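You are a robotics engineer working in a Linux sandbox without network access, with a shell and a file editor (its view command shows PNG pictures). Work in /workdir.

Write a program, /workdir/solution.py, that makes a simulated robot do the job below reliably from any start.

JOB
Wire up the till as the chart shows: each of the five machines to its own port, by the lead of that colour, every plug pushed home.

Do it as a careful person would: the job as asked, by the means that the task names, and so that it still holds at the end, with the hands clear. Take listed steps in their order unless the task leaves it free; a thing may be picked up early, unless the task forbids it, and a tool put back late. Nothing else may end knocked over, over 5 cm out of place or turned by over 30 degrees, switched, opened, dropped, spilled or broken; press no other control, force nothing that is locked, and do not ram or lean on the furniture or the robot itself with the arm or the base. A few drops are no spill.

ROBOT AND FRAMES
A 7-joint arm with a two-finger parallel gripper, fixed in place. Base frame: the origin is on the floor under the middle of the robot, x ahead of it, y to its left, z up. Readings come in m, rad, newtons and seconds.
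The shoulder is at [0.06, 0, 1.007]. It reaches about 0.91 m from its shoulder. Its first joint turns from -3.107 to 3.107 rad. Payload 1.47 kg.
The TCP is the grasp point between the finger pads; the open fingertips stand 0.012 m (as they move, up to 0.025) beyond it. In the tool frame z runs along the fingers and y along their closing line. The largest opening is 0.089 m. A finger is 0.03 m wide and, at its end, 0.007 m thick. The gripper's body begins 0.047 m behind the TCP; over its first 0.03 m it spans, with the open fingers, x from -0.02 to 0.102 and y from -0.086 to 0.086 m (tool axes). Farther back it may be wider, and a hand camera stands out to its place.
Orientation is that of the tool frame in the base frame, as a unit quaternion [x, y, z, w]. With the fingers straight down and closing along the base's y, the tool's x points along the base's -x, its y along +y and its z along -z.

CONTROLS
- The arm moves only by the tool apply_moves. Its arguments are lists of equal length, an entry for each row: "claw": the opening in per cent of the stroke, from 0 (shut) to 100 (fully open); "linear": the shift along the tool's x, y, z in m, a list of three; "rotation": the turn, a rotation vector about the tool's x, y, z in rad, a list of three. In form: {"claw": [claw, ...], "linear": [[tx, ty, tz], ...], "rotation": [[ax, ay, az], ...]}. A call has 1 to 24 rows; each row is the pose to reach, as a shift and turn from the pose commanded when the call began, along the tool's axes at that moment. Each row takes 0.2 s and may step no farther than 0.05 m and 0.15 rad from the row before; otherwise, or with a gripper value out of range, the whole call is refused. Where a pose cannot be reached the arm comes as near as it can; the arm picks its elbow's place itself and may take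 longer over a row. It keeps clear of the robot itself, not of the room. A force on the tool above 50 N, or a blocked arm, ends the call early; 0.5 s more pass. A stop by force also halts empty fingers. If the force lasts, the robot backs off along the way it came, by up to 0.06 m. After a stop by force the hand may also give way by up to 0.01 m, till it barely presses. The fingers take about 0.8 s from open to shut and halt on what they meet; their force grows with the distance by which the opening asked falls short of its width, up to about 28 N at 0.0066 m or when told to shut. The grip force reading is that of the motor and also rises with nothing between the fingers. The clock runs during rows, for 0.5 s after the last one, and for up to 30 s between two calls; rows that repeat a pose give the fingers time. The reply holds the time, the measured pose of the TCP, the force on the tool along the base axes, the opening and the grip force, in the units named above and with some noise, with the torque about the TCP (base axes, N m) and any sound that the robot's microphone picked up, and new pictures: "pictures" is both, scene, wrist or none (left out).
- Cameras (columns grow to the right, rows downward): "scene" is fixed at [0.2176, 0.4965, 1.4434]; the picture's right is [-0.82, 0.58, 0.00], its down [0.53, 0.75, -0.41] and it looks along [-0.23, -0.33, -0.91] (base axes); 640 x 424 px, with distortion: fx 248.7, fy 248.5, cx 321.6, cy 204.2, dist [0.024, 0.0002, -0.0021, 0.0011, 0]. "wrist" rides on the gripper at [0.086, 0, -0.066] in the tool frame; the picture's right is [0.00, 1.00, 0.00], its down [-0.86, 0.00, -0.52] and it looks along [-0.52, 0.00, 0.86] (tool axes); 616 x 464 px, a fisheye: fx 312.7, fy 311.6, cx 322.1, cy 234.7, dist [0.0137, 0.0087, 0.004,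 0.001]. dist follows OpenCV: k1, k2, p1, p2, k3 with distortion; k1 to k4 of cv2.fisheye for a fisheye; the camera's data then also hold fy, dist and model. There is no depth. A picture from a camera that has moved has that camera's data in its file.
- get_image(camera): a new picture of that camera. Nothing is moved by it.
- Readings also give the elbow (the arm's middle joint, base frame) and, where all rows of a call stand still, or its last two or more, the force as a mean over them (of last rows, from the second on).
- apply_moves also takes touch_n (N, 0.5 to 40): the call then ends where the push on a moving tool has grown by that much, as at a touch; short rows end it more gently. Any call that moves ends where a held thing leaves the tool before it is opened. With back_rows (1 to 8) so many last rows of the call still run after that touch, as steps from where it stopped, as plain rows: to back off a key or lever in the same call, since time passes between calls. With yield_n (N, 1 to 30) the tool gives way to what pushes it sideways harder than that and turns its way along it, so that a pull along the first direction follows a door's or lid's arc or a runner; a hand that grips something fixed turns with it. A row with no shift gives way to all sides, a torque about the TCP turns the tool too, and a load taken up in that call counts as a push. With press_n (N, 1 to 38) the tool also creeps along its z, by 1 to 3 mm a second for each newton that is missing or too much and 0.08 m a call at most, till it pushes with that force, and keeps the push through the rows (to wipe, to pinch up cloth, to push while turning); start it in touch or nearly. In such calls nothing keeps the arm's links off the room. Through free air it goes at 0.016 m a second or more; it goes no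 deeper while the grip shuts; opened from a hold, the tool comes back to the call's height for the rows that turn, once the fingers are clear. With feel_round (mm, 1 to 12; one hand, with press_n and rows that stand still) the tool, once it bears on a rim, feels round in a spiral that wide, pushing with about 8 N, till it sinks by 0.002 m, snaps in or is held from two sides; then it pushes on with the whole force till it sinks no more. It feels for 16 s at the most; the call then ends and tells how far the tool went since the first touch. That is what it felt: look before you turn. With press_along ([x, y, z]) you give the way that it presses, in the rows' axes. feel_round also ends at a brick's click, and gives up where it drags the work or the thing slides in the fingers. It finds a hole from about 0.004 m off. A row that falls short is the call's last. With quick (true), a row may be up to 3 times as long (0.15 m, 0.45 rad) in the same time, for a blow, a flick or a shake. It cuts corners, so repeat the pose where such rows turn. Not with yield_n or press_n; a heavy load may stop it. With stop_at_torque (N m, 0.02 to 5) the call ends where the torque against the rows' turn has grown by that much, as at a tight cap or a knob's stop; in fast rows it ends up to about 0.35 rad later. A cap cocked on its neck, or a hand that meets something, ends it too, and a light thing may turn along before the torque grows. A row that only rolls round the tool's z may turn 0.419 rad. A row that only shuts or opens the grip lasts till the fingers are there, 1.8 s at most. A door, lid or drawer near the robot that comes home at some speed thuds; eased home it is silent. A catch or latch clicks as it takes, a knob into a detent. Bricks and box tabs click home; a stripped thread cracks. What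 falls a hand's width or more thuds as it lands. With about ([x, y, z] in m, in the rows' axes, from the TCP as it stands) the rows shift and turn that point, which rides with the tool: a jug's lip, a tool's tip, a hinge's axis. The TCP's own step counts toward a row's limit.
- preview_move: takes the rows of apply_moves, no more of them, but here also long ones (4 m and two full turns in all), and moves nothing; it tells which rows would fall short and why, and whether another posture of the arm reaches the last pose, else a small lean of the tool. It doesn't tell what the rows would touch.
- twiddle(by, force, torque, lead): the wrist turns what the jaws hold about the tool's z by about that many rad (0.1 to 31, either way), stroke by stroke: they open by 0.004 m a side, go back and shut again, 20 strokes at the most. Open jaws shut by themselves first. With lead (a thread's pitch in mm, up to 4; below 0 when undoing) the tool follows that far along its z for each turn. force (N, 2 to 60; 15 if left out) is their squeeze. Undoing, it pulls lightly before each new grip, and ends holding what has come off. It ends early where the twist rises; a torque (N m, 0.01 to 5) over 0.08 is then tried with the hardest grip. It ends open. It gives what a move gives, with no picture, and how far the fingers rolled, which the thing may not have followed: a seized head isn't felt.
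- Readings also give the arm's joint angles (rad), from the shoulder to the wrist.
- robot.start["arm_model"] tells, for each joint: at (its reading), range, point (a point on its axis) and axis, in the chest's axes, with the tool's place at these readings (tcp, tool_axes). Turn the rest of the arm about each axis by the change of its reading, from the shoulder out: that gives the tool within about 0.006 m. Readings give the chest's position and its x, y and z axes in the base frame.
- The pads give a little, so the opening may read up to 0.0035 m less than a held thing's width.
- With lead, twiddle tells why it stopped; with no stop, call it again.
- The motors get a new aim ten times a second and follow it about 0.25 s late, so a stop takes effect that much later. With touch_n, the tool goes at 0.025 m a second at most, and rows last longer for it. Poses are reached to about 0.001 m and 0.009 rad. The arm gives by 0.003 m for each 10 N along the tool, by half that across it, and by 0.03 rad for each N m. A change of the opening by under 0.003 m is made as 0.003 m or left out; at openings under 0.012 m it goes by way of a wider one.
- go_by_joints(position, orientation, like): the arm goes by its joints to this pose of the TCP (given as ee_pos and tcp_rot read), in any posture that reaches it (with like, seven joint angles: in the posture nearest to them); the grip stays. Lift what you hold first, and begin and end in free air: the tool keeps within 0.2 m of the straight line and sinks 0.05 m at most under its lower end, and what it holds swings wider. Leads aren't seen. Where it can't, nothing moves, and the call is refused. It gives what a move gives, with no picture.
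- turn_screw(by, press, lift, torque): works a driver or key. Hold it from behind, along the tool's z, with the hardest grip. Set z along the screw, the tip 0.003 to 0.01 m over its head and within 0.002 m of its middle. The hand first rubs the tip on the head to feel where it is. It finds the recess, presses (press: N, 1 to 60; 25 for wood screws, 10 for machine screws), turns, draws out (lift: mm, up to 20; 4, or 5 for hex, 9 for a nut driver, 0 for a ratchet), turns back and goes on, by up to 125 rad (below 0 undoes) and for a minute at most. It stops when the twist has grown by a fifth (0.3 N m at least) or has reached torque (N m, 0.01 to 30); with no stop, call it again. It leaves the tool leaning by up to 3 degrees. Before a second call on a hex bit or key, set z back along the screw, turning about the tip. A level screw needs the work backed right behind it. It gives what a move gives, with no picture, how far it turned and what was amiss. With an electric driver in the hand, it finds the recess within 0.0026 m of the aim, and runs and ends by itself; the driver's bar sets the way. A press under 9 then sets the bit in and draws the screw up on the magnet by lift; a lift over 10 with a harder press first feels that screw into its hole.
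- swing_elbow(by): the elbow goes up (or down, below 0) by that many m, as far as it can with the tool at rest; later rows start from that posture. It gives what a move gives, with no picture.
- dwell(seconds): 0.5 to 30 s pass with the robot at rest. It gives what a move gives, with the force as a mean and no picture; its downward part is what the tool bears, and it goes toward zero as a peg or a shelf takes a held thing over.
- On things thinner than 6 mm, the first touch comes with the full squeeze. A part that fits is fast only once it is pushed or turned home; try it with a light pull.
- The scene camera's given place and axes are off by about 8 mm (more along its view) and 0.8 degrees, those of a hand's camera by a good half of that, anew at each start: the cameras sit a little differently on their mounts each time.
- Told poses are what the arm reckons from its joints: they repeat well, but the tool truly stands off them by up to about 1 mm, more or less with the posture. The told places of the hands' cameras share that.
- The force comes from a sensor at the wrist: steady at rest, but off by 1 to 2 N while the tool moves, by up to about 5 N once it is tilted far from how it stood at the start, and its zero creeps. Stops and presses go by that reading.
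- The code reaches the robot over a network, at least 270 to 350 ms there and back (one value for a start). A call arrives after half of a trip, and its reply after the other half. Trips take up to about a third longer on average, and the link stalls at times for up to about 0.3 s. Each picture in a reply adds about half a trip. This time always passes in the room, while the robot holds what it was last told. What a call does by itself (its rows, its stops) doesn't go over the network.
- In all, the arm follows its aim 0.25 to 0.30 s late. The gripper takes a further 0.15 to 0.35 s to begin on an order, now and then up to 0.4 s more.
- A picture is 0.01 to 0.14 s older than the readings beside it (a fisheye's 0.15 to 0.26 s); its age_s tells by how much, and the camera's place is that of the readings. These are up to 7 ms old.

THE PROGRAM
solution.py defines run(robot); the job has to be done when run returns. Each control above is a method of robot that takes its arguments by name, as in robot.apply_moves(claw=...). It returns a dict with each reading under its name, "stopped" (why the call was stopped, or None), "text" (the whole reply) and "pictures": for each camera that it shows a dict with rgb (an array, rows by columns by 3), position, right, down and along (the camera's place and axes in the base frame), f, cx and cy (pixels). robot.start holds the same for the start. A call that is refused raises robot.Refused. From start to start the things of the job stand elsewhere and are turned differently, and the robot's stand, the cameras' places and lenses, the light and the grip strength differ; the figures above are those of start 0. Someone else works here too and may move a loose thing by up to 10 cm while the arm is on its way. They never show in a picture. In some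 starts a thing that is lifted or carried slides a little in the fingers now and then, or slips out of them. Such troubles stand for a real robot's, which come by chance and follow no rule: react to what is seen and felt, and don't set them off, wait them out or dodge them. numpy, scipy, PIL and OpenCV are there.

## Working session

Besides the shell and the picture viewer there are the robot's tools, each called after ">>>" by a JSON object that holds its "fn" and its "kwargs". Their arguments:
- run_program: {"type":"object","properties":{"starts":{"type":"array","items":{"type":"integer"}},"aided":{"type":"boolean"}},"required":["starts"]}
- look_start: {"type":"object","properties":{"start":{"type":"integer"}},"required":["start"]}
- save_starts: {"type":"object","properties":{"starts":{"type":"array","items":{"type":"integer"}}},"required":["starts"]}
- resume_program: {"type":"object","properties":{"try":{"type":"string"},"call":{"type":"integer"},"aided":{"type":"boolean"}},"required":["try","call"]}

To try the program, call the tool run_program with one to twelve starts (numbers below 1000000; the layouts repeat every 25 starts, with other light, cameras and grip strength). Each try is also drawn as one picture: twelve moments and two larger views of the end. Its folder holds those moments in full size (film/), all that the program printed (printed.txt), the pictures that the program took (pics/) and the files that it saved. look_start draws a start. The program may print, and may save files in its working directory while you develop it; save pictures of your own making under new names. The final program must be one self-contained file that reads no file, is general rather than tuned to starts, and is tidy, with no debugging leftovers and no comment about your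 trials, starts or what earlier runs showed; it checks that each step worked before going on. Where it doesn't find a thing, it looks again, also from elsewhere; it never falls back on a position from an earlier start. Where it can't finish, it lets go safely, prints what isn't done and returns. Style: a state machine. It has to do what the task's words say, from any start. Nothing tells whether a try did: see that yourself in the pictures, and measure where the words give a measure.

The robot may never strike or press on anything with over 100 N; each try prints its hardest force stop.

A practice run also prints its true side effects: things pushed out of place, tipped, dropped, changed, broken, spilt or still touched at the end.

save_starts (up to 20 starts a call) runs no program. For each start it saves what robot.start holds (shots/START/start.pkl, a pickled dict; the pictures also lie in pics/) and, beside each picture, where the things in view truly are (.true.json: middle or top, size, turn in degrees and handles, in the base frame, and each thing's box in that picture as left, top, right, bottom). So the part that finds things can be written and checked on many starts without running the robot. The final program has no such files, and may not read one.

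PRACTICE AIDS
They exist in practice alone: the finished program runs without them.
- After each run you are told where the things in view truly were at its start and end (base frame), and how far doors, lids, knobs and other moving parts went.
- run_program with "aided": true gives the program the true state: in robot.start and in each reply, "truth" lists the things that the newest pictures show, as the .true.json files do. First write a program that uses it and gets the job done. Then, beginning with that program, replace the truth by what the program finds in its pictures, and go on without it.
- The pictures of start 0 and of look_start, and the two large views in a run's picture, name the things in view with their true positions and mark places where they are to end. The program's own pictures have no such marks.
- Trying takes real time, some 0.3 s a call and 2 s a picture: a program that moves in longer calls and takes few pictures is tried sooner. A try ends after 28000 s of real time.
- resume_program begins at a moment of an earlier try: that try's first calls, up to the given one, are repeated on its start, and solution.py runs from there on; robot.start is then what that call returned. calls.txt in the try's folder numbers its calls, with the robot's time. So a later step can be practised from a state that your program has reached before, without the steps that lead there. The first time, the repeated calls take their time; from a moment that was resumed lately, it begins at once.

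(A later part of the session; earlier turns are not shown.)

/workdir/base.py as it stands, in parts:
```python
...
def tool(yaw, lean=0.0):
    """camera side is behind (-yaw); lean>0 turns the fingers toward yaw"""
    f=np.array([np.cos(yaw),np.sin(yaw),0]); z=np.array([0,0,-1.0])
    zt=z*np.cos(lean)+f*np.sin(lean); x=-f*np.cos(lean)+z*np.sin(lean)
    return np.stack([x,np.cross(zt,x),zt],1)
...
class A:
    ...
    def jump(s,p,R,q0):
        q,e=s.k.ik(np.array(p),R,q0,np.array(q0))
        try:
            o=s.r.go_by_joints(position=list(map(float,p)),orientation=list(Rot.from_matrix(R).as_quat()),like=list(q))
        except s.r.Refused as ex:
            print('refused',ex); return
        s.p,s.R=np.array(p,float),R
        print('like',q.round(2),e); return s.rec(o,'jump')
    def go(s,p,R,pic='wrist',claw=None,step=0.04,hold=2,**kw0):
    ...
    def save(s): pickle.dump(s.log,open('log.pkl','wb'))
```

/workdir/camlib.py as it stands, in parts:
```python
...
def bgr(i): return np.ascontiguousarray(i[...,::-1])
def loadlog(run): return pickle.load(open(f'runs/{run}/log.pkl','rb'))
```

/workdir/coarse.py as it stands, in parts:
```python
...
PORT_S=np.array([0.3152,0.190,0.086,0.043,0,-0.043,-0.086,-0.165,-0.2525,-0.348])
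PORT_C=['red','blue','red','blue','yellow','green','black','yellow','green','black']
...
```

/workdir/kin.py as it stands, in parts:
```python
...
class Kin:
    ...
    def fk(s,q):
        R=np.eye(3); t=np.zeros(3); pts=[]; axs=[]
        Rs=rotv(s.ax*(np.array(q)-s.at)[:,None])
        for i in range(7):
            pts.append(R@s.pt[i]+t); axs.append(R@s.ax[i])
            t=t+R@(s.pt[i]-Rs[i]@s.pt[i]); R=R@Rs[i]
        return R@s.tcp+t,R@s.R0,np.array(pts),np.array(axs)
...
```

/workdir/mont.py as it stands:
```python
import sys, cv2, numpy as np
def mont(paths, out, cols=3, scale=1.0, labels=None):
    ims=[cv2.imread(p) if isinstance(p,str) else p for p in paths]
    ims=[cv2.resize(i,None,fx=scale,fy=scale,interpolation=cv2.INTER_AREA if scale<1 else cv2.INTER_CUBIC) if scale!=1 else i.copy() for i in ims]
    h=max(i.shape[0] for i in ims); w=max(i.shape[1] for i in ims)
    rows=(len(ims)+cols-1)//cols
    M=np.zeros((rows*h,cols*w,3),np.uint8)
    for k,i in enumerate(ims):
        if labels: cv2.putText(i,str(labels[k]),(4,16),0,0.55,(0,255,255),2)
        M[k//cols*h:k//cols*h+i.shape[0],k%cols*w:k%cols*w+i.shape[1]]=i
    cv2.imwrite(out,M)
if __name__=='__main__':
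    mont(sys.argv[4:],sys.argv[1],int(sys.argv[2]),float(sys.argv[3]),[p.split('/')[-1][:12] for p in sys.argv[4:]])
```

View /workdir/v/a.png

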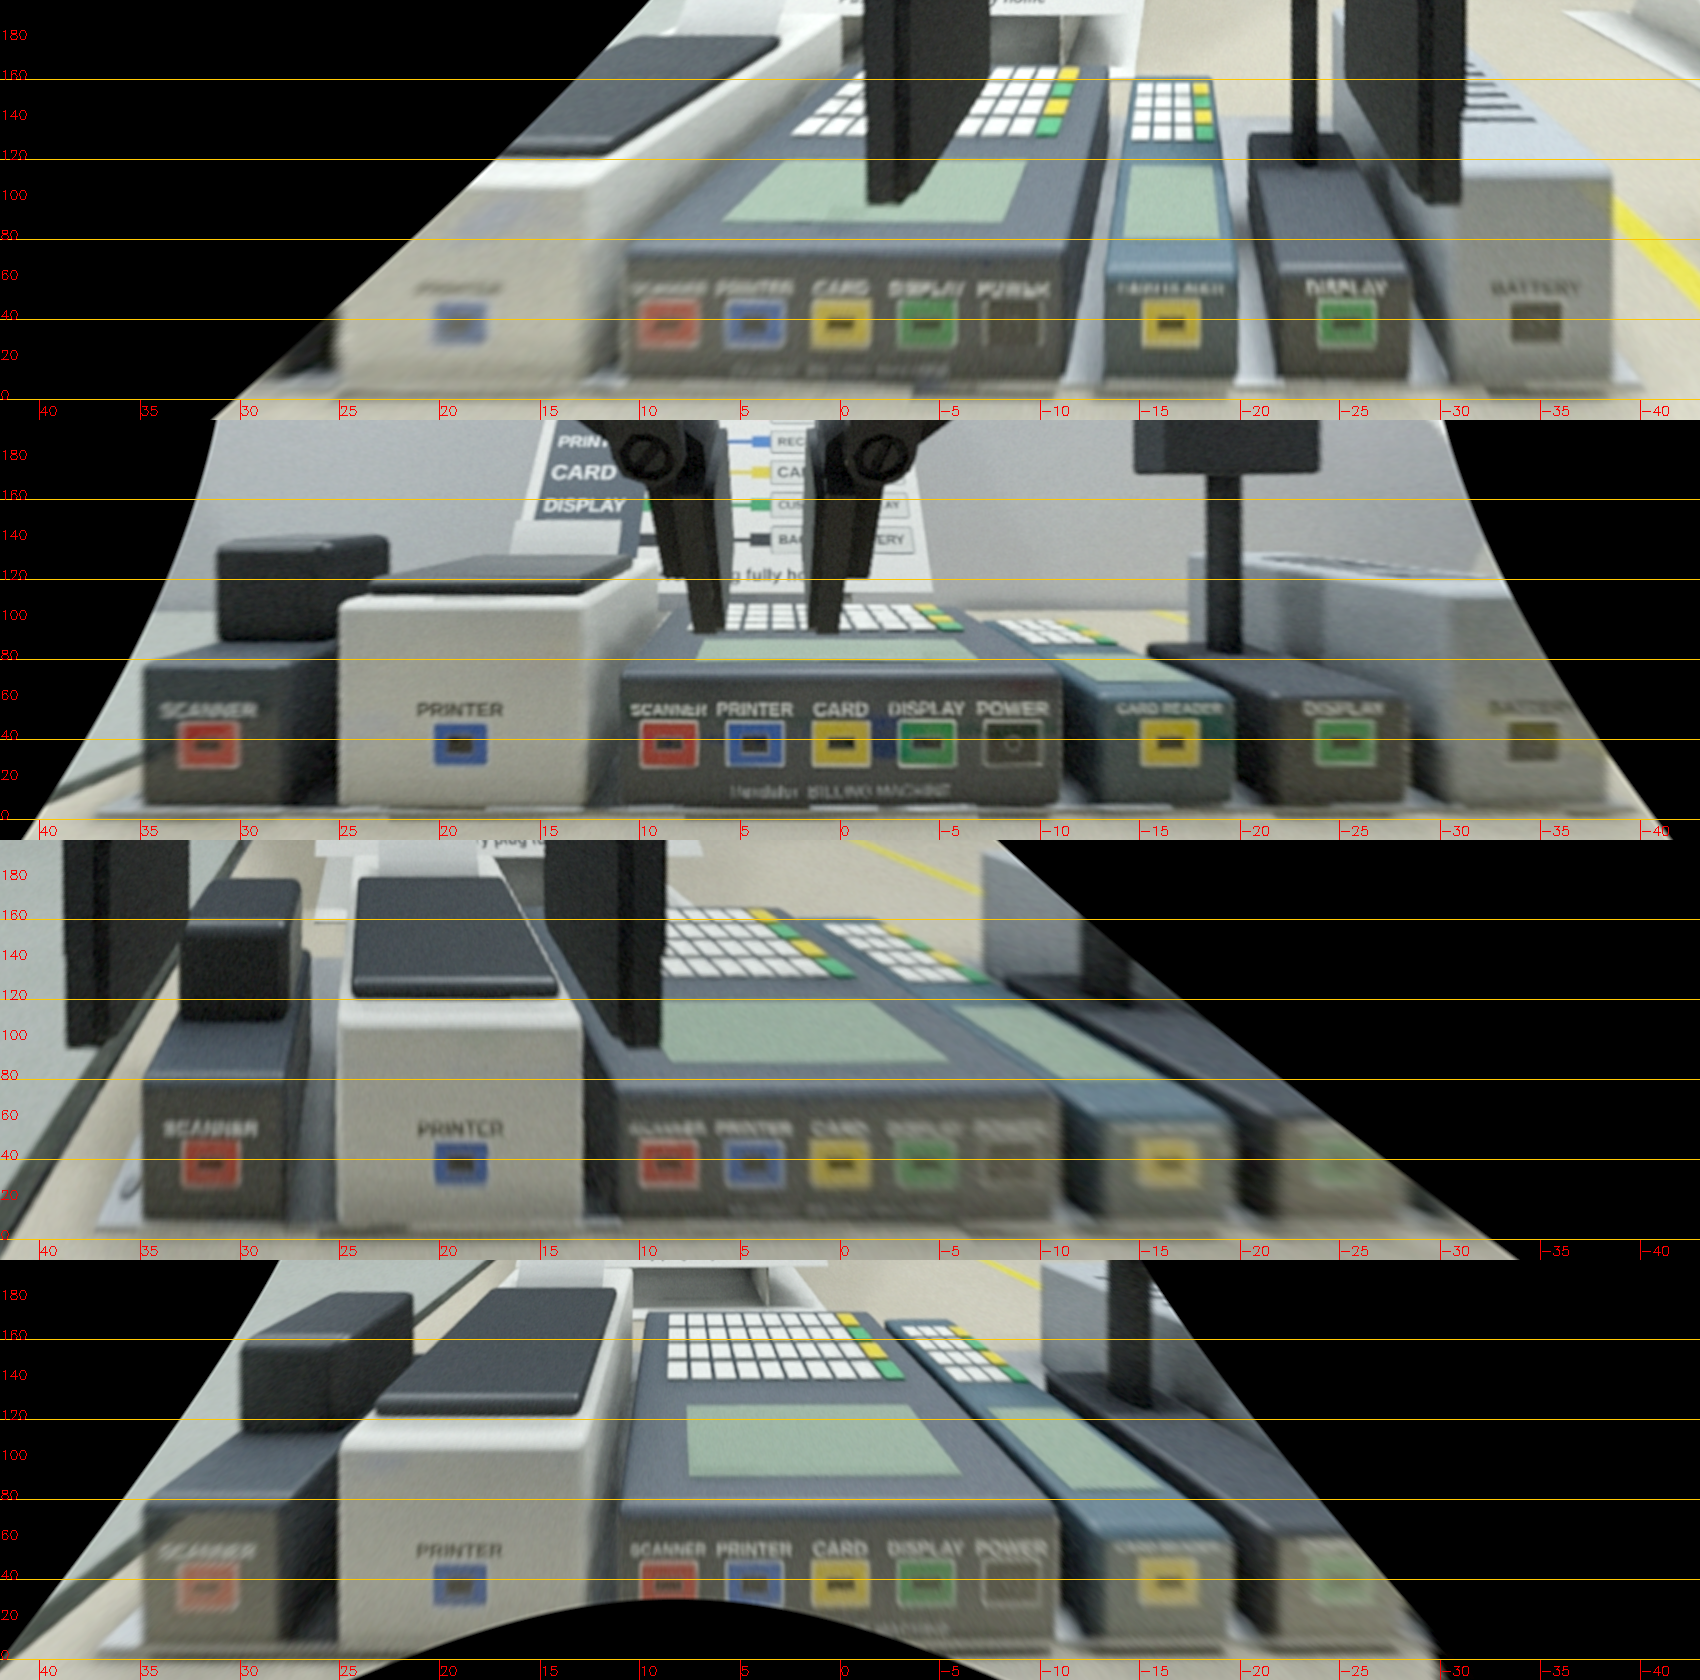

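```bash
cd /workdir; python3 -c "
import pickle,numpy as np
for s in range(40):
    p=pickle.load(open(f'shots/{s}/start.pkl','rb'))['pictures']['scene']
    if p['position'][2]<1.3: print(s,p['position'],p['along'],p['f'],p['model'])
"
```

```text
2 [ 0.4002 -0.4912  1.2872] [ 0.0174  0.835  -0.55  ] 246.6 radial
3 [0.2244 0.6446 1.2851] [ 0.4243 -0.5104 -0.748 ] 221.3 radial
4 [ 0.3969 -0.4905  1.2896] [-0.2935  0.8989 -0.3253] 253.8 radial
6 [ 0.4045 -0.4909  1.2904] [ 0.4343  0.8652 -0.2508] 284.8 radial
8 [0.052  0.6434 1.2851] [ 0.1901 -0.6289 -0.7539] 221.3 radial
9 [ 0.3964 -0.4909  1.2892] [-0.3442  0.8656 -0.3638] 329.0 radial
10 [0.218  0.6436 1.285 ] [-0.1928 -0.6157 -0.764 ] 313.8 radial
13 [0.22   0.644  1.2844] [ 0.0071 -0.5764 -0.8171] 248.1 radial
14 [ 0.4003 -0.6398  1.2906] [ 0.0315  0.9725 -0.2306] 299.7 radial
15 [0.0516 0.6448 1.2841] [ 0.1553 -0.5006 -0.8516] 340.3 radial
19 [0.0505 0.6429 1.2853] [ 0.0456 -0.6766 -0.7349] 221.9 radial
20 [0.0548 0.6431 1.2869] [ 0.4573 -0.6659 -0.5894] 247.9 radial
22 [0.0536 0.4955 1.2842] [ 0.3473 -0.4215 -0.8377] 236.0 radial
23 [ 0.3987 -0.4909  1.2864] [-0.1085  0.8046 -0.5839] 298.4 radial
24 [ 0.403  -0.4919  1.2869] [ 0.2809  0.7644 -0.5803] 261.6 radial
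25 [ 0.4042 -0.6409  1.29  ] [ 0.3983  0.8694 -0.2923] 306.0 radial
26 [0.2236 0.6459 1.2841] [ 0.3364 -0.3942 -0.8553] 229.3 radial
28 [ 0.3966 -0.6414  1.288 ] [-0.3263  0.8193 -0.4714] 323.1 radial
30 [0.0511 0.6433 1.285 ] [ 0.1101 -0.6365 -0.7634] 267.6 radial
31 [ 0.3948 -0.6411  1.2909] [-0.4947  0.8465 -0.1965] 255.5 radial
32 [0.2193 0.6434 1.2848] [-0.0684 -0.6283 -0.775 ] 231.0 radial
35 [0.0554 0.6458 1.2851] [ 0.518  -0.3964 -0.758 ] 231.0 radial
39 [0.0567 0.6435 1.2842] [ 0.5216 -0.5122 -0.6824] 260.9 radial
```

```bash
cd /workdir; cat base.py > solution.py; cat >> solution.py <<'E'
def run(robot):
    a=A(robot)
    p=[0.36,-0.22,1.13]
    a.jump(p,tool(-np.pi/2),[-0.6,-0.3,0,2.0,0,1.4,-2.2])
    for c in (100,35,20,0): a.go(p,tool(-np.pi/2),'both',claw=c,hold=6)
    a.go(p,tool(-np.pi),'both',claw=20,hold=6)
    a.save()
E
```

```text
(no output)
```

>>> {"fn": "run_program", "kwargs": {"starts": [9]}}

```text
start 9: the program ran to its end; ended at 21 s after 6 calls; force stops 0; side effects: none; picture: runs/006_start9/film.png
truly, at the start (base frame, m): red lead middle [0.195, 0.513, 0.743]; red plug middle [0.353, 0.373, 0.746], turned -129.0 degrees; red plug middle [0.029, 0.644, 0.746], turned 52.0 degrees; blue lead middle [0.244, 0.616, 0.743]; blue plug middle [0.383, 0.513, 0.746], turned -126.0 degrees; blue plug middle [0.102, 0.715, 0.746], turned 54.0 degrees; yellow lead middle [0.184, 0.446, 0.743]; yellow plug middle [0.052, 0.569, 0.746], turned 46.0 degrees; yellow plug middle [0.313, 0.32, 0.746], turned -134.0 degrees; green lead middle [0.318, 0.46, 0.743]; green plug middle [0.184, 0.612, 0.746], turned 41.0 degrees; green plug middle [0.449, 0.305, 0.746], turned -139.0 degrees; black lead middle [0.292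, 0.366, 0.742]; black plug middle [0.143, 0.539, 0.746], turned 39.0 degrees; black plug middle [0.436, 0.189, 0.746], turned -140.0 degrees
truly, at the end (base frame, m): red lead middle [0.195, 0.513, 0.743]; red plug middle [0.353, 0.373, 0.746], turned -129.0 degrees; red plug middle [0.029, 0.644, 0.746], turned 52.0 degrees; blue lead middle [0.244, 0.616, 0.743]; blue plug middle [0.383, 0.513, 0.746], turned -126.0 degrees; blue plug middle [0.102, 0.715, 0.746], turned 54.0 degrees; yellow lead middle [0.184, 0.446, 0.743]; yellow plug middle [0.052, 0.569, 0.746], turned 46.0 degrees; yellow plug middle [0.313, 0.32, 0.746], turned -134.0 degrees; green lead middle [0.318, 0.46, 0.743]; green plug middle [0.184, 0.612, 0.746], turned 41.0 degrees; green plug middle [0.449, 0.305, 0.746], turned -139.0 degrees; black lead middle [0.292, 0.366, 0.742]; black plug middle [0.143, 0.539, 0.746], turned 39.0 degrees; black plug middle [0.436, 0.189, 0.746], turned -140.0 degrees
like [-0.61 -0.34 -0.02  1.91 -0.    1.57 -2.2 ] 4.917999067478973e-05
1 jump t 3.5 [0.3607, -0.2196, 1.1296] F [0.0, 0.2, 0.0] None w 0.0887 0.0 q [-0.571, -0.332, -0.045, 1.908, -0.016, 1.569, -2.183]  
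2  t 6.6 [0.3596, -0.2201, 1.1298] F [0.1, 0.2, 0.2] [0.1, 0.14, 0.09] w 0.0887 0.0 q [-0.572, -0.333, -0.047, 1.909, -0.017, 1.569, -2.185]  
3  t 10.1 [0.3596, -0.22, 1.1298] F [0.2, 0.1, 0.3] [0.19, 0.1, 0.13] w 0.0313 0.1 q [-0.572, -0.333, -0.047, 1.909, -0.017, 1.569, -2.185]  
4  t 13.0 [0.3597, -0.22, 1.1298] F [0.1, 0.0, 0.1] [0.19, 0.09, 0.13] w 0.0171 0.0 q [-0.572, -0.333, -0.047, 1.909, -0.017, 1.569, -2.185]  
5  t 16.0 [0.3597, -0.22, 1.1298] F [0.1, 0.1, 0.1] [0.18, 0.09, 0.16] w 0.0 20.1 q [-0.572, -0.333, -0.047, 1.909, -0.017, 1.569, -2.185]  
6  t 20.8 [0.3602, -0.2199, 1.1296] F [0.1, 0.1, 0.3] [0.07, -0.06, 0.11] w 0.018 0.0 q [-0.803, -0.337, 0.133, 1.909, 0.045, 1.569, -0.682]
```

```bash
cd /workdir; cat > t5.py <<'E'
from camlib import *
from mont import mont
L=loadlog('006_start9'); ims=[]
for o in L[1:]:
    p=o['pictures']['scene']; R=np.stack([p['right'],p['down'],p['along']],1)
    r=0.0005; X,Y=np.meshgrid(np.arange(560),np.arange(560)); T=np.array(o['ee_pos'])
    P=T+np.stack([(X-280)*r,0*X,(480-Y)*r],-1); c=(P-p['position'])@R
    K=np.array([[p['f'],0,p['cx']],[0,p['fy'],p['cy']],[0,0,1]])
    uv=cv2.projectPoints(c.reshape(-1,3),np.zeros(3),np.zeros(3),K,np.array(p['dist']))[0].reshape(560,560,2).astype(np.float32)
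    im=bgr(cv2.remap(p['rgb'],uv[...,0],uv[...,1],cv2.INTER_CUBIC)); im=np.clip((im/255.)**0.6*280,0,255).astype(np.uint8)
    for k in range(-120,121,20): cv2.line(im,(280+2*k,0),(280+2*k,560),(0,160,255),1); cv2.putText(im,str(k),(280+2*k,555),0,0.35,(0,0,255),1)
    for k in range(-20,240,20): cv2.line(im,(0,480-2*k),(560,480-2*k),(0,160,255),1); cv2.putText(im,str(k),(0,480-2*k),0,0.35,(0,0,255),1)
    ims.append(im)
ims.append(cv2.resize(bgr(L[4]['pictures']['wrist']['rgb']),(560,422)))
mont(ims,'v/a.png',3)
E
python3 t5.py
```

```text
(no output)
```

View /workdir/v/a.png

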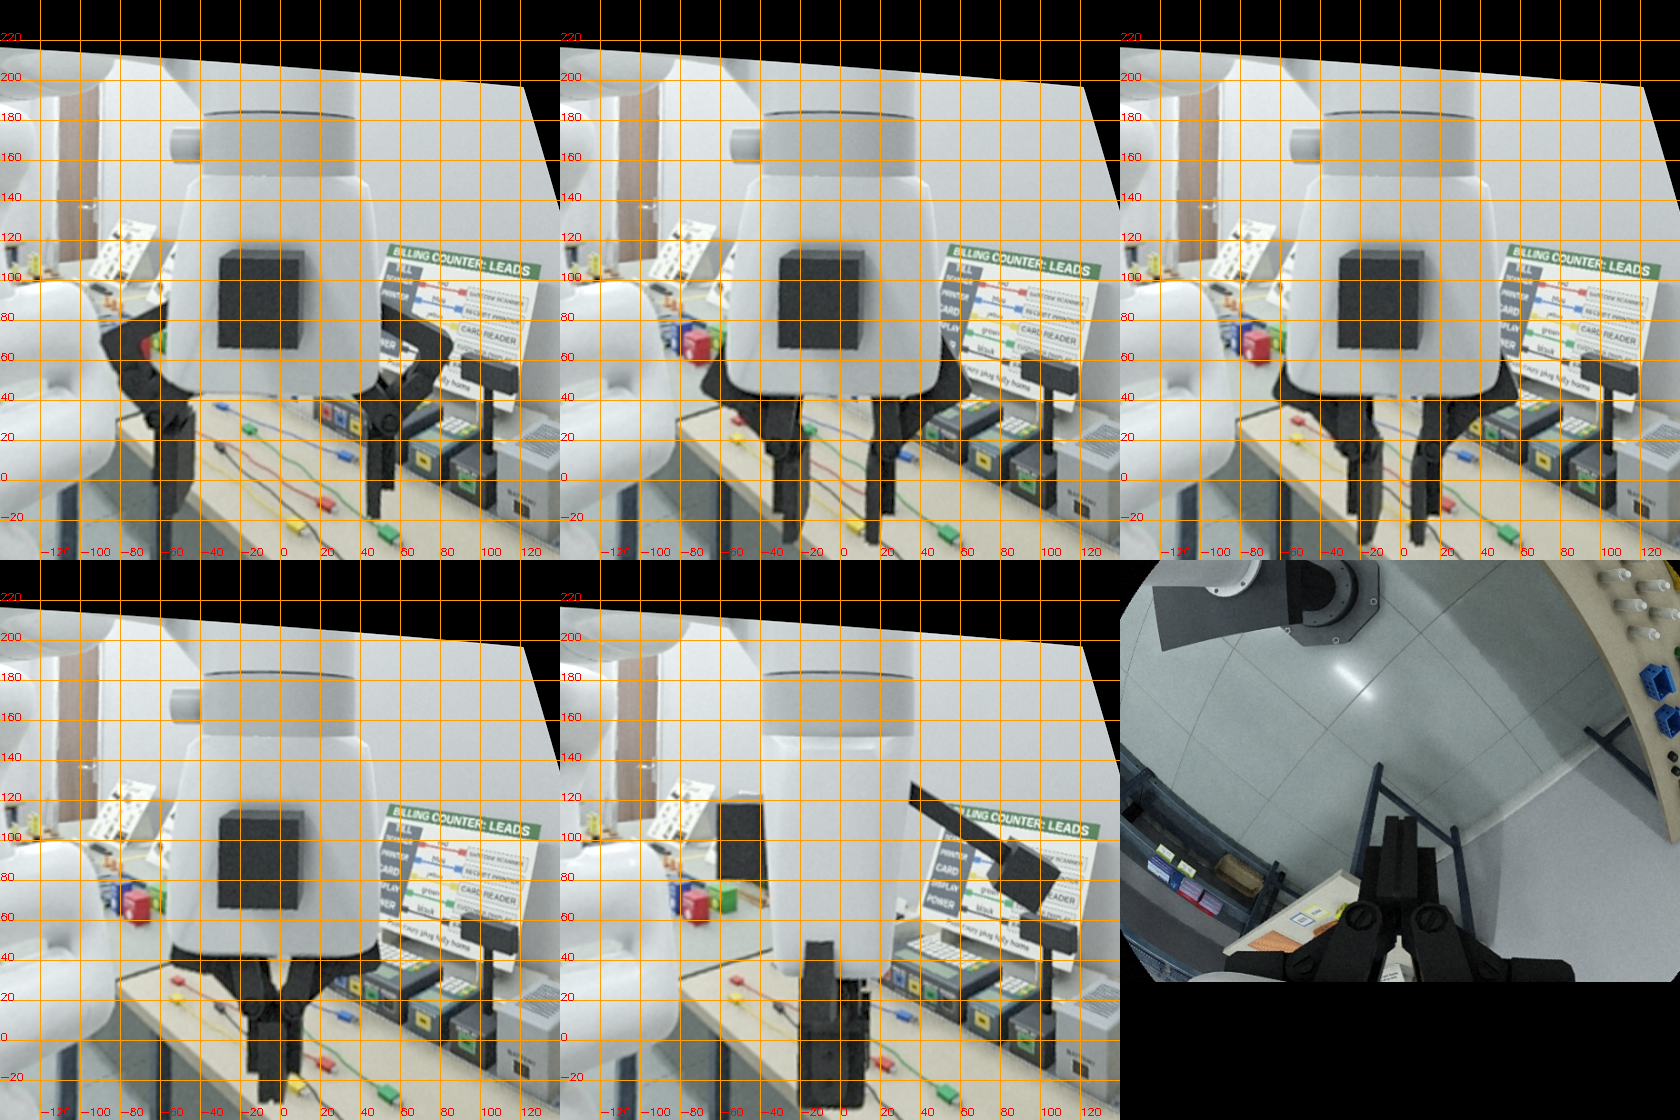

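```bash
cd /workdir; cat > t6.py <<'E'
from kin import *
from coarse import PORT_S,PORT_C
import pickle,json
np.set_printoptions(precision=2,suppress=True,linewidth=170)
k=Kin(pickle.load(open('shots/0/start.pkl','rb')))
rows=pickle.load(open('rows.pkl','rb'))
def swivel(pts):
    a=pts[5]-pts[1]; a/=np.linalg.norm(a); e=pts[3]-pts[1]
    up=np.array([0,0,1.])-a*a[2]; up/=np.linalg.norm(up)
    return np.arctan2(e@np.cross(up,a),e@up)   # + elbow to the left
def ik(p,R,sw,q):
    q=np.array(q,float)
    for it in range(40):
        pp,RR,pts,axs=k.fk(q); s0=swivel(pts)
        e=np.r_[p-pp,0.3*Rot.from_matrix(R@RR.T).as_rotvec(),0.1*(sw-s0)]
        if np.linalg.norm(e)<2e-4: return q
        Js=[(swivel(k.fk(q+1e-4*np.eye(7)[i])[2])-s0)/1e-4 if i<4 else 0 for i in range(7)]
        J=np.r_[np.cross(axs,pp-pts).T,0.3*axs.T,0.1*np.array([Js])]
        dq=J.T@np.linalg.solve(J@J.T+1e-5*np.eye(7),e); q+=dq*min(1,0.4/np.abs(dq).max())
    return None
def sweep(p,yaw,lean):
    R=tool(yaw,lean); b=np.arctan2(p[1],p[0]-0.06); out={}
    q0=ik(p,R,0,[b,0.5,0,1.8,0,0.8,b-yaw+np.pi])
    if q0 is None: return out
    out[0]=q0
    for sg in (1,-1):
        q=q0
        for s in range(15,91,15):
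            q=ik(p,R,np.radians(s*sg),q)
            if q is None or np.any(q[:6]<k.lim[:6,0]+.05) or np.any(q[:6]>k.lim[:6,1]-.05): break
            out[s*sg]=q
    return out
if __name__=='__main__':
  for s in (0,2,3,7,10,11,14,20,21):
    sc,o,yaw=rows[s]; n=np.array([np.cos(yaw),np.sin(yaw)]); u=np.array([-n[1],n[0]])
    th=[t for t in json.load(open(f'shots/{s}/pics/000_scene.true.json'))['things'] if 'plug' in t['name']]
    line=[]
    for c in ('red','blue','yellow','green','black'):
        pl=sorted([t for t in th if c in t['name']],key=lambda t:-np.dot(t['centre'][:2],u))
        for t,ps in zip(pl,[x for x,cc in zip(PORT_S,PORT_C) if cc==c]):
            psi=np.radians(t['yaw']+90); psi=yaw+(psi-yaw+np.pi)%(2*np.pi)-np.pi
            A=sweep(np.r_[t['centre'][:2],0.766],psi,0.17); B=sweep(np.r_[o+u*ps-n*0.027,0.797],yaw,0.17)
            best=(999,)
            for kk in (-1,0,1):
                a=[x for x,q in A.items() if abs(q[6]+2*np.pi*kk)<2.97]; b=[x for x,q in B.items() if abs(q[6]+2*np.pi*kk)<2.97]
                if a and b:
                    a=min(a,key=abs); b=min(b,key=abs); best=min(best,(max(abs(a),abs(b)),a,b,kk))
            line.append(f'{c[:3]}{best[1:]}')
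    print(s,' '.join(line))
E
time python3 t6.py
```

```text
0 red() red(0, 0, -1) blu() blu(0, 0, -1) yel(0, 45, 0) yel(0, -15, -1) gre(0, 30, 0) gre(0, -15, -1) bla(0, 30, 0) bla(0, -30, -1)
2 red() red(0, 0, -1) blu() blu(0, 0, -1) yel(0, 45, 0) yel(0, -15, -1) gre(0, 30, 0) gre(0, -30, -1) bla(0, 30, 0) bla(0, -45, -1)
3 red() red(0, 0, -1) blu(0, 45, 0) blu(0, -15, -1) yel(0, 15, 0) yel(0, -30, -1) gre(0, 15, 0) gre(0, -60, -1) bla(0, 0, 0) bla()
7 red() red(0, 0, -1) blu() blu(0, 0, -1) yel(0, 30, 0) yel(0, -15, -1) gre(0, 30, 0) gre(0, -30, -1) bla(0, 15, 0) bla(0, -60, -1)
10 red() red(0, 0, -1) blu() blu(0, 0, -1) yel(0, 30, 0) yel(0, -15, -1) gre(0, 30, 0) gre(0, -30, -1) bla(0, 15, 0) bla(0, -45, -1)
11 red() red(0, 0, -1) blu() blu(0, 0, -1) yel(0, 30, 0) yel(0, -15, -1) gre(0, 30, 0) gre(0, -30, -1) bla(0, 30, 0) bla(0, -45, -1)
14 red() red(0, 0, -1) blu(0, 45, 0) blu(0, -15, -1) yel(0, 15, 0) yel(0, -30, -1) gre(0, 15, 0) gre(0, -60, -1) bla(0, 15, 0) bla()
20 red() red(0, 0, -1) blu() blu(0, 0, -1) yel(0, 45, 0) yel(0, -15, -1) gre(0, 30, 0) gre(0, -30, -1) bla(0, 30, 0) bla(0, -45, -1)
21 red() red(0, 0, -1) blu(0, 45, 0) blu(0, -15, -1) yel(0, 15, 0) yel(0, -30, -1) gre(0, 15, 0) gre(0, -60, -1) bla(0, 0, 0) bla()
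real	0m3.631s
user	0m3.750s
sys	0m0.032s
```

```bash
cd /workdir; cat > core.py <<'E'
import cv2
import numpy as np
from scipy.optimize import least_squares
from scipy.spatial.transform import Rotation

UP = np.array([0.0, 0.0, 1.0])
PORTS = [("red", 0.315, 0.15), ("blue", 0.190, 0.6), ("red", 0.086, 0.15), ("blue", 0.043, 0.15), ("yellow", 0.0, 0.15),
         ("green", -0.043, 0.15), ("black", -0.086, 0.15), ("yellow", -0.165, 0.2), ("green", -0.2525, 0.15), ("black", -0.348, 0.45)]
PORT_S = np.array([p[1] for p in PORTS])
PORT_HEIGHT = 0.038
PAINT = {"red": (0.7, 0.12, 0.1), "blue": (0.12, 0.25, 0.7), "yellow": (0.75, 0.62, 0.08), "green": (0.1, 0.5, 0.22), "black": (0.12, 0.12, 0.12)}
SOCKET = {"red": (0.0135, 0.006), "yellow": (0.0135, 0.006), "blue": (0.013, 0.009), "green": (0.0155, 0.006), "black": (0.005, 0.005)}

def rot(v): return Rotation.from_rotvec(v).as_matrix()
def rotvec(m): return Rotation.from_matrix(m).as_rotvec()
def wrap(a): return (a + np.pi) % (2 * np.pi) - np.pi
def heading(yaw): return np.array([np.cos(yaw), np.sin(yaw), 0.0])
def tool_axes(yaw, lean=0.0, roll=0.0):
    ahead = heading(yaw)
    z = -UP * np.cos(lean) + ahead * np.sin(lean)
    x = -ahead * np.cos(lean) - UP * np.sin(lean)
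    return rot(ahead * roll) @ np.stack([x, np.cross(z, x), z], 1)

class Kinematics:
    def __init__(self, start):
        model, chest = start["arm_model"], np.array(start["chest position"])
        self.at, self.limits = np.array(model["at"]), np.array(model["range"])
        self.points = np.array(model["point"]) + chest
        self.axes = np.array(model["axis"]) / np.linalg.norm(model["axis"], axis=1)[:, None]
        self.tcp = np.array(model["tcp"]) + chest
        self.tool = Rotation.from_matrix(np.array(model["tool_axes"]).T).as_matrix()
    def forward(self, q):
        R, t, points, axes = np.eye(3), np.zeros(3), [], []
        for point, axis, turn in zip(self.points, self.axes, rot(self.axes * (q - self.at)[:, None])):
            points.append(R @ point + t); axes.append(R @ axis)
            t, R = t + R @ (point - turn @ point), R @ turn
        return R @ self.tcp + t, R @ self.tool, np.array(points), np.array(axes)
    @staticmethod
    def swivel(points):
        line = points[5] - points[1]; line /= np.linalg.norm(line)
        up, elbow = UP - line * line[2], points[3] - points[1]
        return np.arctan2(elbow @ np.cross(up, line), elbow @ up)
    def solve(self, p, R, swivel, q):
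        q = np.array(q, float)
        for _ in range(40):
            at, facing, points, axes = self.forward(q)
            now = self.swivel(points)
            error = np.r_[p - at, 0.3 * rotvec(R @ facing.T), 0.1 * (swivel - now)]
            if np.linalg.norm(error) < 3e-4:
                inside = (q[:6] > self.limits[:6, 0] + 0.08) & (q[:6] < self.limits[:6, 1] - 0.08)
                return q if inside.all() else None
            slope = [(self.swivel(self.forward(q + 1e-4 * e)[2]) - now) / 1e-4 for e in np.eye(7)[:4]] + [0] * 3
            J = np.r_[np.cross(axes, at - points).T, 0.3 * axes.T, 0.1 * np.array([slope])]
            step = J.T @ np.linalg.solve(J @ J.T + 1e-5 * np.eye(7), error)
            q += step * min(1.0, 0.4 / np.abs(step).max())
        return None
    def postures(self, p, R, yaw):
        """{elbow swivel in degrees: joints}; the last joint is unwrapped, following yaw."""
        bearing = np.arctan2(*(p - self.points[0])[1::-1])
        upright = self.solve(p, R, 0.0, [bearing, 0.5, 0, 1.8, 0, 0.8, bearing - yaw + np.pi])
        if upright is None: return {}
        found = {0: upright}
        for side in (1, -1):
            q = upright
            for degrees in range(15, 61, 15):
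                q = self.solve(p, R, np.radians(side * degrees), q)
                if q is None: break
                found[side * degrees] = q
        return found
    def plan(self, poses, margin=0.12):
        """poses: (p,R,yaw). Joints for each so that the last joint never passes its end."""
        options = [self.postures(*pose) for pose in poses]
        best, best_cost = None, np.inf
        for turns in (-2, -1, 0, 1):
            shift = np.r_[np.zeros(6), 2 * np.pi * turns]
            picks = [min((s for s, q in o.items() if abs(q[6] + shift[6]) < self.limits[6, 1] - margin), key=abs, default=None) for o in options]
            if None not in picks and sum(map(abs, picks)) < best_cost:
                best, best_cost = [o[s] + shift for o, s in zip(options, picks)], sum(map(abs, picks))
        return best

class View:
    def __init__(self, picture, mount=np.zeros(6)):
        self.rgb = picture["rgb"]
        self.told_p = np.array(picture["position"])
        self.told_R = Rotation.from_matrix(np.stack([picture["right"], picture["down"], picture["along"]], 1)).as_matrix()
        self.f, self.c = np.array([picture["f"], picture["fy"]]), np.array([picture["cx"], picture["cy"]])
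        self.k = np.array(picture["dist"])
        self.correct(mount)
    def correct(self, mount):
        self.p, self.R = self.told_p + self.told_R @ mount[:3], self.told_R @ rot(mount[3:])
    def stretch(self, angle):
        a, k = angle * angle, self.k
        return 1 + a * (k[0] + a * (k[1] + a * (k[2] + a * k[3])))
    def project(self, points):
        local = (points - self.p) @ self.R
        radius = np.maximum(np.hypot(local[..., 0], local[..., 1]), 1e-9)
        angle = np.arctan2(radius, local[..., 2])
        return local[..., :2] * (angle * self.stretch(angle) / radius)[..., None] * self.f + self.c
    def rays(self, pixels):
        offset = (np.asarray(pixels, float) - self.c) / self.f
        angle = radius = np.maximum(np.linalg.norm(offset, axis=-1), 1e-9)
        for _ in range(8): angle = radius / self.stretch(angle)
        return np.concatenate([offset * (np.sin(angle) / radius)[..., None], np.cos(angle)[..., None]], -1) @ self.R.T
    def on_level(self, pixels, z):
        rays = self.rays(pixels)
        return self.p + rays * ((z - self.p[2]) / rays[..., 2])[..., None]
    def sample(self, image, points, interpolation=cv2.INTER_LINEAR):
        pixels = self.project(points).astype(np.float32)
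        return cv2.remap(image, pixels[..., 0], pixels[..., 1], interpolation)

class Row:
    def __init__(self, x, y, z, yaw):
        self.origin, self.yaw = np.array([x, y, z]), yaw
        self.ahead, self.left = heading(yaw), heading(yaw + np.pi / 2)
    def at(self, s, d, h): return self.origin + s * self.left - d * self.ahead + h * UP
    def local(self, p):
        r = p - self.origin
        return np.stack([r @ self.left, -r @ self.ahead, r[..., 2]], -1)
    def port(self, i): return self.at(PORT_S[i], 0, PORT_HEIGHT)

def hue_masks(rgb):
    h, s, v = np.moveaxis(cv2.cvtColor(rgb, cv2.COLOR_RGB2HSV).astype(int), -1, 0)
    lit = v > 35
    return {"red": lit & (s > 100) & ((h < 9) | (h > 168)), "yellow": lit & (s > 110) & (h > 17) & (h < 36),
            "green": lit & (s > 95) & (h > 50) & (h < 87), "blue": lit & (s > 115) & (h > 101) & (h < 122)}

def spot_row(views, top):
    spots, colours = [], []
    for view in views:
        for colour, mask in hue_masks(view.rgb).items():
            mask = cv2.morphologyEx(mask.astype(np.uint8), cv2.MORPH_CLOSE, np.ones((3, 3), np.uint8))
            _, _, stats, centres = cv2.connectedComponentsWithStats(mask)
            for stat, centre in zip(stats[1:], centres[1:]):
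                if stat[4] < 6 or view.rays(centre)[2] > -0.3: continue
                p = view.on_level(centre, top + PORT_HEIGHT)
                if max(stat[2:4]) * np.linalg.norm(p - view.p) / view.f[0] < 0.05 and np.hypot(*p[:2]) < 1.2:
                    spots.append(p[:2]); colours.append(colour)
    best_score, best = 0.0, None
    if not spots: return best_score, best
    spots = np.array(spots)
    alike = np.array(colours)[:, None] == np.array([p[0] for p in PORTS])
    pairs = list(zip(*np.nonzero(alike)))
    for i, a in pairs:
        for j, b in pairs:
            span, line = PORT_S[a] - PORT_S[b], spots[i] - spots[j]
            length = np.hypot(*line)
            if span < 0.08 or abs(length - span) > 0.006 + 0.04 * span: continue
            left = line / length
            origin = (spots[i] + spots[j] - left * (PORT_S[a] + PORT_S[b])) / 2
            if origin @ [left[1], -left[0]] < 0.2: continue
            miss = np.where(alike, np.linalg.norm(spots[:, None] - (origin + PORT_S[:, None] * left), axis=2), 1.0).min(0)
            score = np.exp(-0.5 * (miss / 0.008) ** 2).sum()
            if score > best_score: best_score, best = score, Row(*origin, top, np.arctan2(-left[0], left[1]))
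    return best_score, best

def match_port(view, row, i, search, guess=None):
    cell = 0.00025
    colour, _, shade = PORTS[i]
    guess = row.port(i) if guess is None else guess
    sight = guess - view.p
    u, v = view.project(guess)
    if not (20 < u < view.rgb.shape[1] - 20 and 20 < v < view.rgb.shape[0] - 20) or sight @ row.ahead < 0.33 * np.linalg.norm(sight):
        return None, 0.0
    n = int(search / cell)
    X, Y = np.meshgrid(np.arange(-72 - n, 73 + n) * cell, np.arange(-54 - n, 55 + n) * cell)
    pattern = np.full((109, 145, 3), shade, np.float32)
    for (w, h), paint in (((0.029, 0.023), (0.7,) * 3), ((0.0266, 0.0206), PAINT[colour]), (SOCKET[colour], (0.08,) * 3)):
        cover = np.clip(0.5 - np.maximum(np.abs(X) - w / 2, np.abs(Y) - h / 2) / cell, 0, 1)[n:-n, n:-n, None]
        pattern += (cover * (paint - pattern)).astype(np.float32)
    pattern = cv2.GaussianBlur(pattern, (0, 0), max(1.0, 0.9 * np.linalg.norm(sight) / view.f[0] / cell))
    patch = view.sample(view.rgb, guess + X[..., None] * row.left + Y[..., None] * UP, cv2.INTER_CUBIC).astype(np.float32) / 255
    score = cv2.matchTemplate(*(a - cv2.GaussianBlur(a, (0, 0), 10) for a in (patch, pattern)), cv2.TM_CCOEFF_NORMED)
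    r, c = np.unravel_index(score.argmax(), score.shape)
    if not (0 < r < 2 * n and 0 < c < 2 * n): return None, 0.0
    def peak(a): return 0.5 * (a[0] - a[2]) / (a[0] - 2 * a[1] + a[2])
    return guess + cell * ((c - n + peak(score[r, c - 1:c + 2])) * row.left + (r - n + peak(score[r - 1:r + 2, c])) * UP), score[r, c]

def calibrate(views, row):
    x = np.r_[np.zeros(6), row.origin, row.yaw]; top = row.origin[2]
    for search in (0.02, 0.006, 0.003):
        seen = []
        for view in views:
            for i in range(len(PORTS)):
                p, score = match_port(view, row, i, search)
                if score > 0.7: seen.append((view, i, view.project(p)))
        if len(seen) < 8: return None
        def misfit(x):
            for view in views: view.correct(x[:6])
            trial = Row(*x[6:])
            return np.concatenate([view.project(trial.port(i)) - pixel for view, i, pixel in seen] + [x[:3] / 0.01, x[3:6] / 0.02, [(x[8] - top) / 0.01]])
        fit = least_squares(misfit, x, loss="soft_l1", f_scale=0.5, x_scale=0.001)
        x = fit.x; e = misfit(x)[:2 * len(seen)].reshape(-1, 2); row = Row(*x[6:])
        print('calib', len(seen), x.round(4), 'rms', np.sqrt(np.mean(e ** 2)).round(2), 'sd', (0.3e3 * np.sqrt(np.diag(np.linalg.inv(fit.jac.T @ fit.jac)))).round(2))
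    return x[:6], row

class Arm:
    def __init__(self, robot):
        self.robot, self.kin = robot, Kinematics(robot.start)
        self.claw, self.mount = 100.0, np.zeros(6)
        self.log = []
        self.note(robot.start)
    def note(self, reply, tag=''):
        self.reply = o = reply
        self.p, self.R = np.array(reply["ee_pos"]), Rotation.from_quat(reply["tcp_rot"]).as_matrix()
        self.q = np.array(reply["joint angles"])
        if o.get('pictures'): self.log.append(dict(o, call=getattr(self, 'n', 0), tag=tag))
        print('#%d' % getattr(self, 'n', 0), tag, 't', o.get('time_s'), o.get('ee_pos'), 'F', o.get('mean force', o.get('force')), 'w', o.get('grip_width'), o.get('grasp_force'), 'q7 %.2f sw %.0f' % (self.q[6], np.degrees(self.kin.swivel(self.kin.forward(self.q)[2]))), 'pic%d' % (len(self.log) - 1) if o.get('pictures') else '', 'STOP ' + o['stopped'] if o.get('stopped') else '')
        self.n = getattr(self, 'n', 0) + 1
        for l in o['text'].split('\n'):
            if l.split(':')[0] not in ('time_s','ee_pos','tcp_rot','force','mean force','moment','grip_width','grasp_force','joint angles','elbow','chest position','chest axes',"joints allow a turn about the tool's z of",'truth', 'stopped'): print('      ', l[:400])
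        return reply
    def jump(self, p, R, q):
        return self.note(self.robot.go_by_joints(position=p.tolist(), orientation=Rotation.from_matrix(R).as_quat().tolist(), like=q.tolist()), 'jump')
    def move(self, *poses, step=0.035, turn=0.13, rest=1, claw=None, tag='', **options):
        if claw is not None: self.claw = claw
        path, (p0, R0) = [], (self.p, self.R)
        for p, R in poses:
            w = rotvec(R0.T @ R)
            n = max(1, int(np.ceil(max(np.linalg.norm(p - p0) / step, np.linalg.norm(w) / turn))))
            path += [(p0 + (p - p0) * k / n, R0 @ rot(w * k / n)) for k in range(1, n + 1)]
            p0, R0 = p, R
        path += [(p0, R0)] * rest
        pictures = options.pop('pictures', None)
        while path:
            part, path = (path[:20], path[20:]) if len(path) > 24 else (path, [])
            if pictures and not path: options['pictures'] = pictures
            self.note(self.robot.apply_moves(claw=[self.claw] * len(part), linear=[(self.R.T @ (p - self.p)).tolist() for p, _ in part],
                                             rotation=[rotvec(self.R.T @ R).tolist() for _, R in part], **options), tag)
            if self.reply["stopped"] or "out of reach" in self.reply["text"]: return False
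        return True
    def grip(self, claw, rows=6, **options):
        self.claw = claw
        return self.note(self.robot.apply_moves(claw=[claw] * rows, linear=[[0, 0, 0]] * rows, rotation=[[0, 0, 0]] * rows, **options), 'grip')
    def look(self, tag='look'):
        return View(self.note(self.robot.get_image(camera='wrist'), tag)['pictures']['wrist'], self.mount)
    def goto(self, p, yaw, lean=0.0):
        R = tool_axes(yaw, lean)
        plan = self.kin.plan([(p, R, yaw)])
        return self.jump(p, R, plan[0])

def survey(arm):
    score, row = spot_row([View(arm.robot.start['pictures']['wrist'])], 0.74)
    print('row', score, row.origin, row.yaw)
    views = []
    for s, d, h, yaw, lean in ((0.2, 0.09, 0.2, -0.35, 0.0), (0.05, 0.12, 0.2, -0.3, 0.1), (-0.12, 0.12, 0.2, -0.8, 0.0), (-0.22, 0.08, 0.12, -0.5, 0.4), (0.0, 0.08, 0.10, -0.1, 0.5), (0.2, 0.08, 0.12, 0.3, 0.3)):
        p = row.at(s, d, h)
        if not views: arm.goto(p, row.yaw + yaw, lean)
        else: arm.move((p, tool_axes(row.yaw + yaw, lean)))
        views.append(arm.look())
    arm.mount, row = calibrate(views, row)
    return row
E
cat > exp1.py <<'E'
import pickle
LEAN=0.17
def plugs_true(arm,col):
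    for o in arm.log[::-1]:
        t=[t for t in o.get('truth',[]) if t['name']==col+' plug']
        if len(t)==2: return t
def run(robot):
    arm=Arm(robot)
    row=survey(arm)
    try:
        for col,side,port in (('yellow',0,7),('yellow',1,4)):
            arm.move((arm.p+UP*(0.95-arm.p[2]),arm.R)); arm.look()
            t=sorted(plugs_true(arm,col),key=lambda t:row.left@t['centre'])[side]; print(t)
            yaw=row.yaw+wrap(np.radians(t['yaw']+90)-row.yaw); c=np.array(t['centre'])
            R=tool_axes(yaw,LEAN); Ri=tool_axes(row.yaw,LEAN)
            tcp=c-heading(yaw)*0.012; tcp[2]=0.74+0.0015+0.0245*np.cos(LEAN)+0.015*np.sin(LEAN)
            ins=row.port(port)-row.ahead*(0.012+0.0245+0.008)+UP*(tcp[2]-0.746)
            plan=arm.kin.plan([(tcp+UP*0.16,R,yaw),(tcp,R,yaw),(ins,Ri,row.yaw)]); print(plan)
            arm.jump(tcp+UP*0.16,R,plan[0])
            arm.move((tcp+UP*0.04,R),claw=34); arm.look()
            arm.move((tcp+UP*0.006,R)); arm.move((tcp-UP*0.006,R),step=0.002,touch_n=3,tag='touch table')
            print('touch at',arm.p[2]-tcp[2])
            arm.move((tcp,R)); arm.look()
            arm.grip(0,pictures='wrist')
            arm.move((tcp+UP*0.06,R),step=0.02); arm.look()
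            arm.move((ins-row.ahead*0.04+UP*0.03,Ri),(ins-row.ahead*0.02,Ri),step=0.02,turn=0.1); arm.look()
            arm.move((ins,Ri),step=0.01); arm.look()
            arm.move((ins+row.ahead*0.025,Ri),step=0.002,touch_n=3,tag='touch'); print('adv',(arm.p-ins)@row.ahead); arm.look()
            arm.grip(0,rows=3,press_n=20,feel_round=3,press_along=(arm.R.T@row.ahead).tolist()); print('adv',row.local(arm.p)-row.local(ins)); arm.look()
            arm.grip(0,rows=8,press_n=30,press_along=(arm.R.T@row.ahead).tolist()); print('adv',row.local(arm.p)-row.local(ins)); arm.look()
            arm.grip(32,pictures='wrist')
            arm.move((arm.p-row.ahead*0.005+UP*0.04,Ri),(arm.p-row.ahead*0.04+UP*0.1,Ri),step=0.015); arm.look()
            print(row.local(np.array([t['centre'] for t in plugs_true(arm,col)])))
    finally:
        pickle.dump(dict(log=arm.log,mount=arm.mount,row=np.r_[row.origin,row.yaw]),open('log.pkl','wb'))
E
cat core.py exp1.py > solution.py
```

```text
(no output)
```

>>> {"fn": "run_program", "kwargs": {"starts": [9], "aided": true}}

```text
start 9: the program crashed; ended at 3 s after 2 calls; force stops 0; side effects: none; picture: runs/007_start9/film.png
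truly, at the start (base frame, m): red lead middle [0.195, 0.513, 0.743]; red plug middle [0.353, 0.373, 0.746], turned -129.0 degrees; red plug middle [0.029, 0.644, 0.746], turned 52.0 degrees; blue lead middle [0.244, 0.616, 0.743]; blue plug middle [0.383, 0.513, 0.746], turned -126.0 degrees; blue plug middle [0.102, 0.715, 0.746], turned 54.0 degrees; yellow lead middle [0.184, 0.446, 0.743]; yellow plug middle [0.052, 0.569, 0.746], turned 46.0 degrees; yellow plug middle [0.313, 0.32, 0.746], turned -134.0 degrees; green lead middle [0.318, 0.46, 0.743]; green plug middle [0.184, 0.612, 0.746], turned 41.0 degrees; green plug middle [0.449, 0.305, 0.746], turned -139.0 degrees; black lead middle [0.292, 0.366, 0.742]; black plug middle [0.143, 0.539, 0.746], turned 39.0 degrees; black plug middle [0.436, 0.189, 0.746], turned -140.0 degrees
truly, at the end (base frame, m): red lead middle [0.195, 0.513, 0.743]; red plug middle [0.353, 0.373, 0.746], turned -129.0 degrees; red plug middle [0.029, 0.644, 0.746], turned 52.0 degrees; blue lead middle [0.244, 0.616, 0.743]; blue plug middle [0.383, 0.513, 0.746], turned -126.0 degrees; blue plug middle [0.102, 0.715, 0.746], turned 54.0 degrees; yellow lead middle [0.184, 0.446, 0.743]; yellow plug middle [0.052, 0.569, 0.746], turned 46.0 degrees; yellow plug middle [0.313, 0.32, 0.746], turned -134.0 degrees; green lead middle [0.318, 0.46, 0.743]; green plug middle [0.184, 0.612, 0.746], turned 41.0 degrees; green plug middle [0.449, 0.305, 0.746], turned -139.0 degrees; black lead middle [0.292, 0.366, 0.742]; black plug middle [0.143, 0.539, 0.746], turned 39.0 degrees; black plug middle [0.436, 0.189, 0.746], turned -140.0 degrees; wiring chart middle [0.605, 0.773, 0.909], turned -44.0 degrees
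#0  t 0.0 [0.2196, 0.3072, 1.0424] F [0.0, 0.0, 0.0] w 0.0887 0.1 q7 -2.06 sw 1 pic0 
row 6.791201172915436 [0.40546134 0.5596971  0.74      ] 0.7695347885540601
#1 jump t 2.2 [0.2017, 0.6413, 0.9391] F [0.0, 0.2, -0.1] w 0.0887 0.0 q7 -2.19 sw -2  
Traceback (most recent call last):
  File "solution.py", line 260, in run
    row=survey(arm)
  File "solution.py", line 249, in survey
    views.append(arm.look())
                 ~~~~~~~~^^
  File "solution.py", line 235, in look
    return View(self.note(self.robot.get_image(camera='wrist'), tag)['pictures']['wrist'], self.mount)
                ~~~~~~~~~^^^^^^^^^^^^^^^^^^^^^^^^^^^^^^^^^^^^^^^^^^^
  File "solution.py", line 204, in note
    self.p, self.R = np.array(reply["ee_pos"]), Rotation.from_quat(reply["tcp_rot"]).as_matrix()
                              ~~~~~^^^^^^^^^^
KeyError: 'ee_pos'
```

```bash
cd /workdir; ls runs
```

```text
002_start1
004_start11
005_start11
006_start9
007_start9
```

```bash
cd /workdir; python3 - <<'E'
s=open('core.py').read()
s=s.replace("""        return View(self.note(self.robot.get_image(camera='wrist'), tag)['pictures']['wrist'], self.mount)""","""        return View(self.note({**self.reply, **self.robot.get_image(camera='wrist')}, tag)['pictures']['wrist'], self.mount)""")
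open('core.py','w').write(s)
E
cat core.py exp1.py > solution.py
```

```text
(no output)
```

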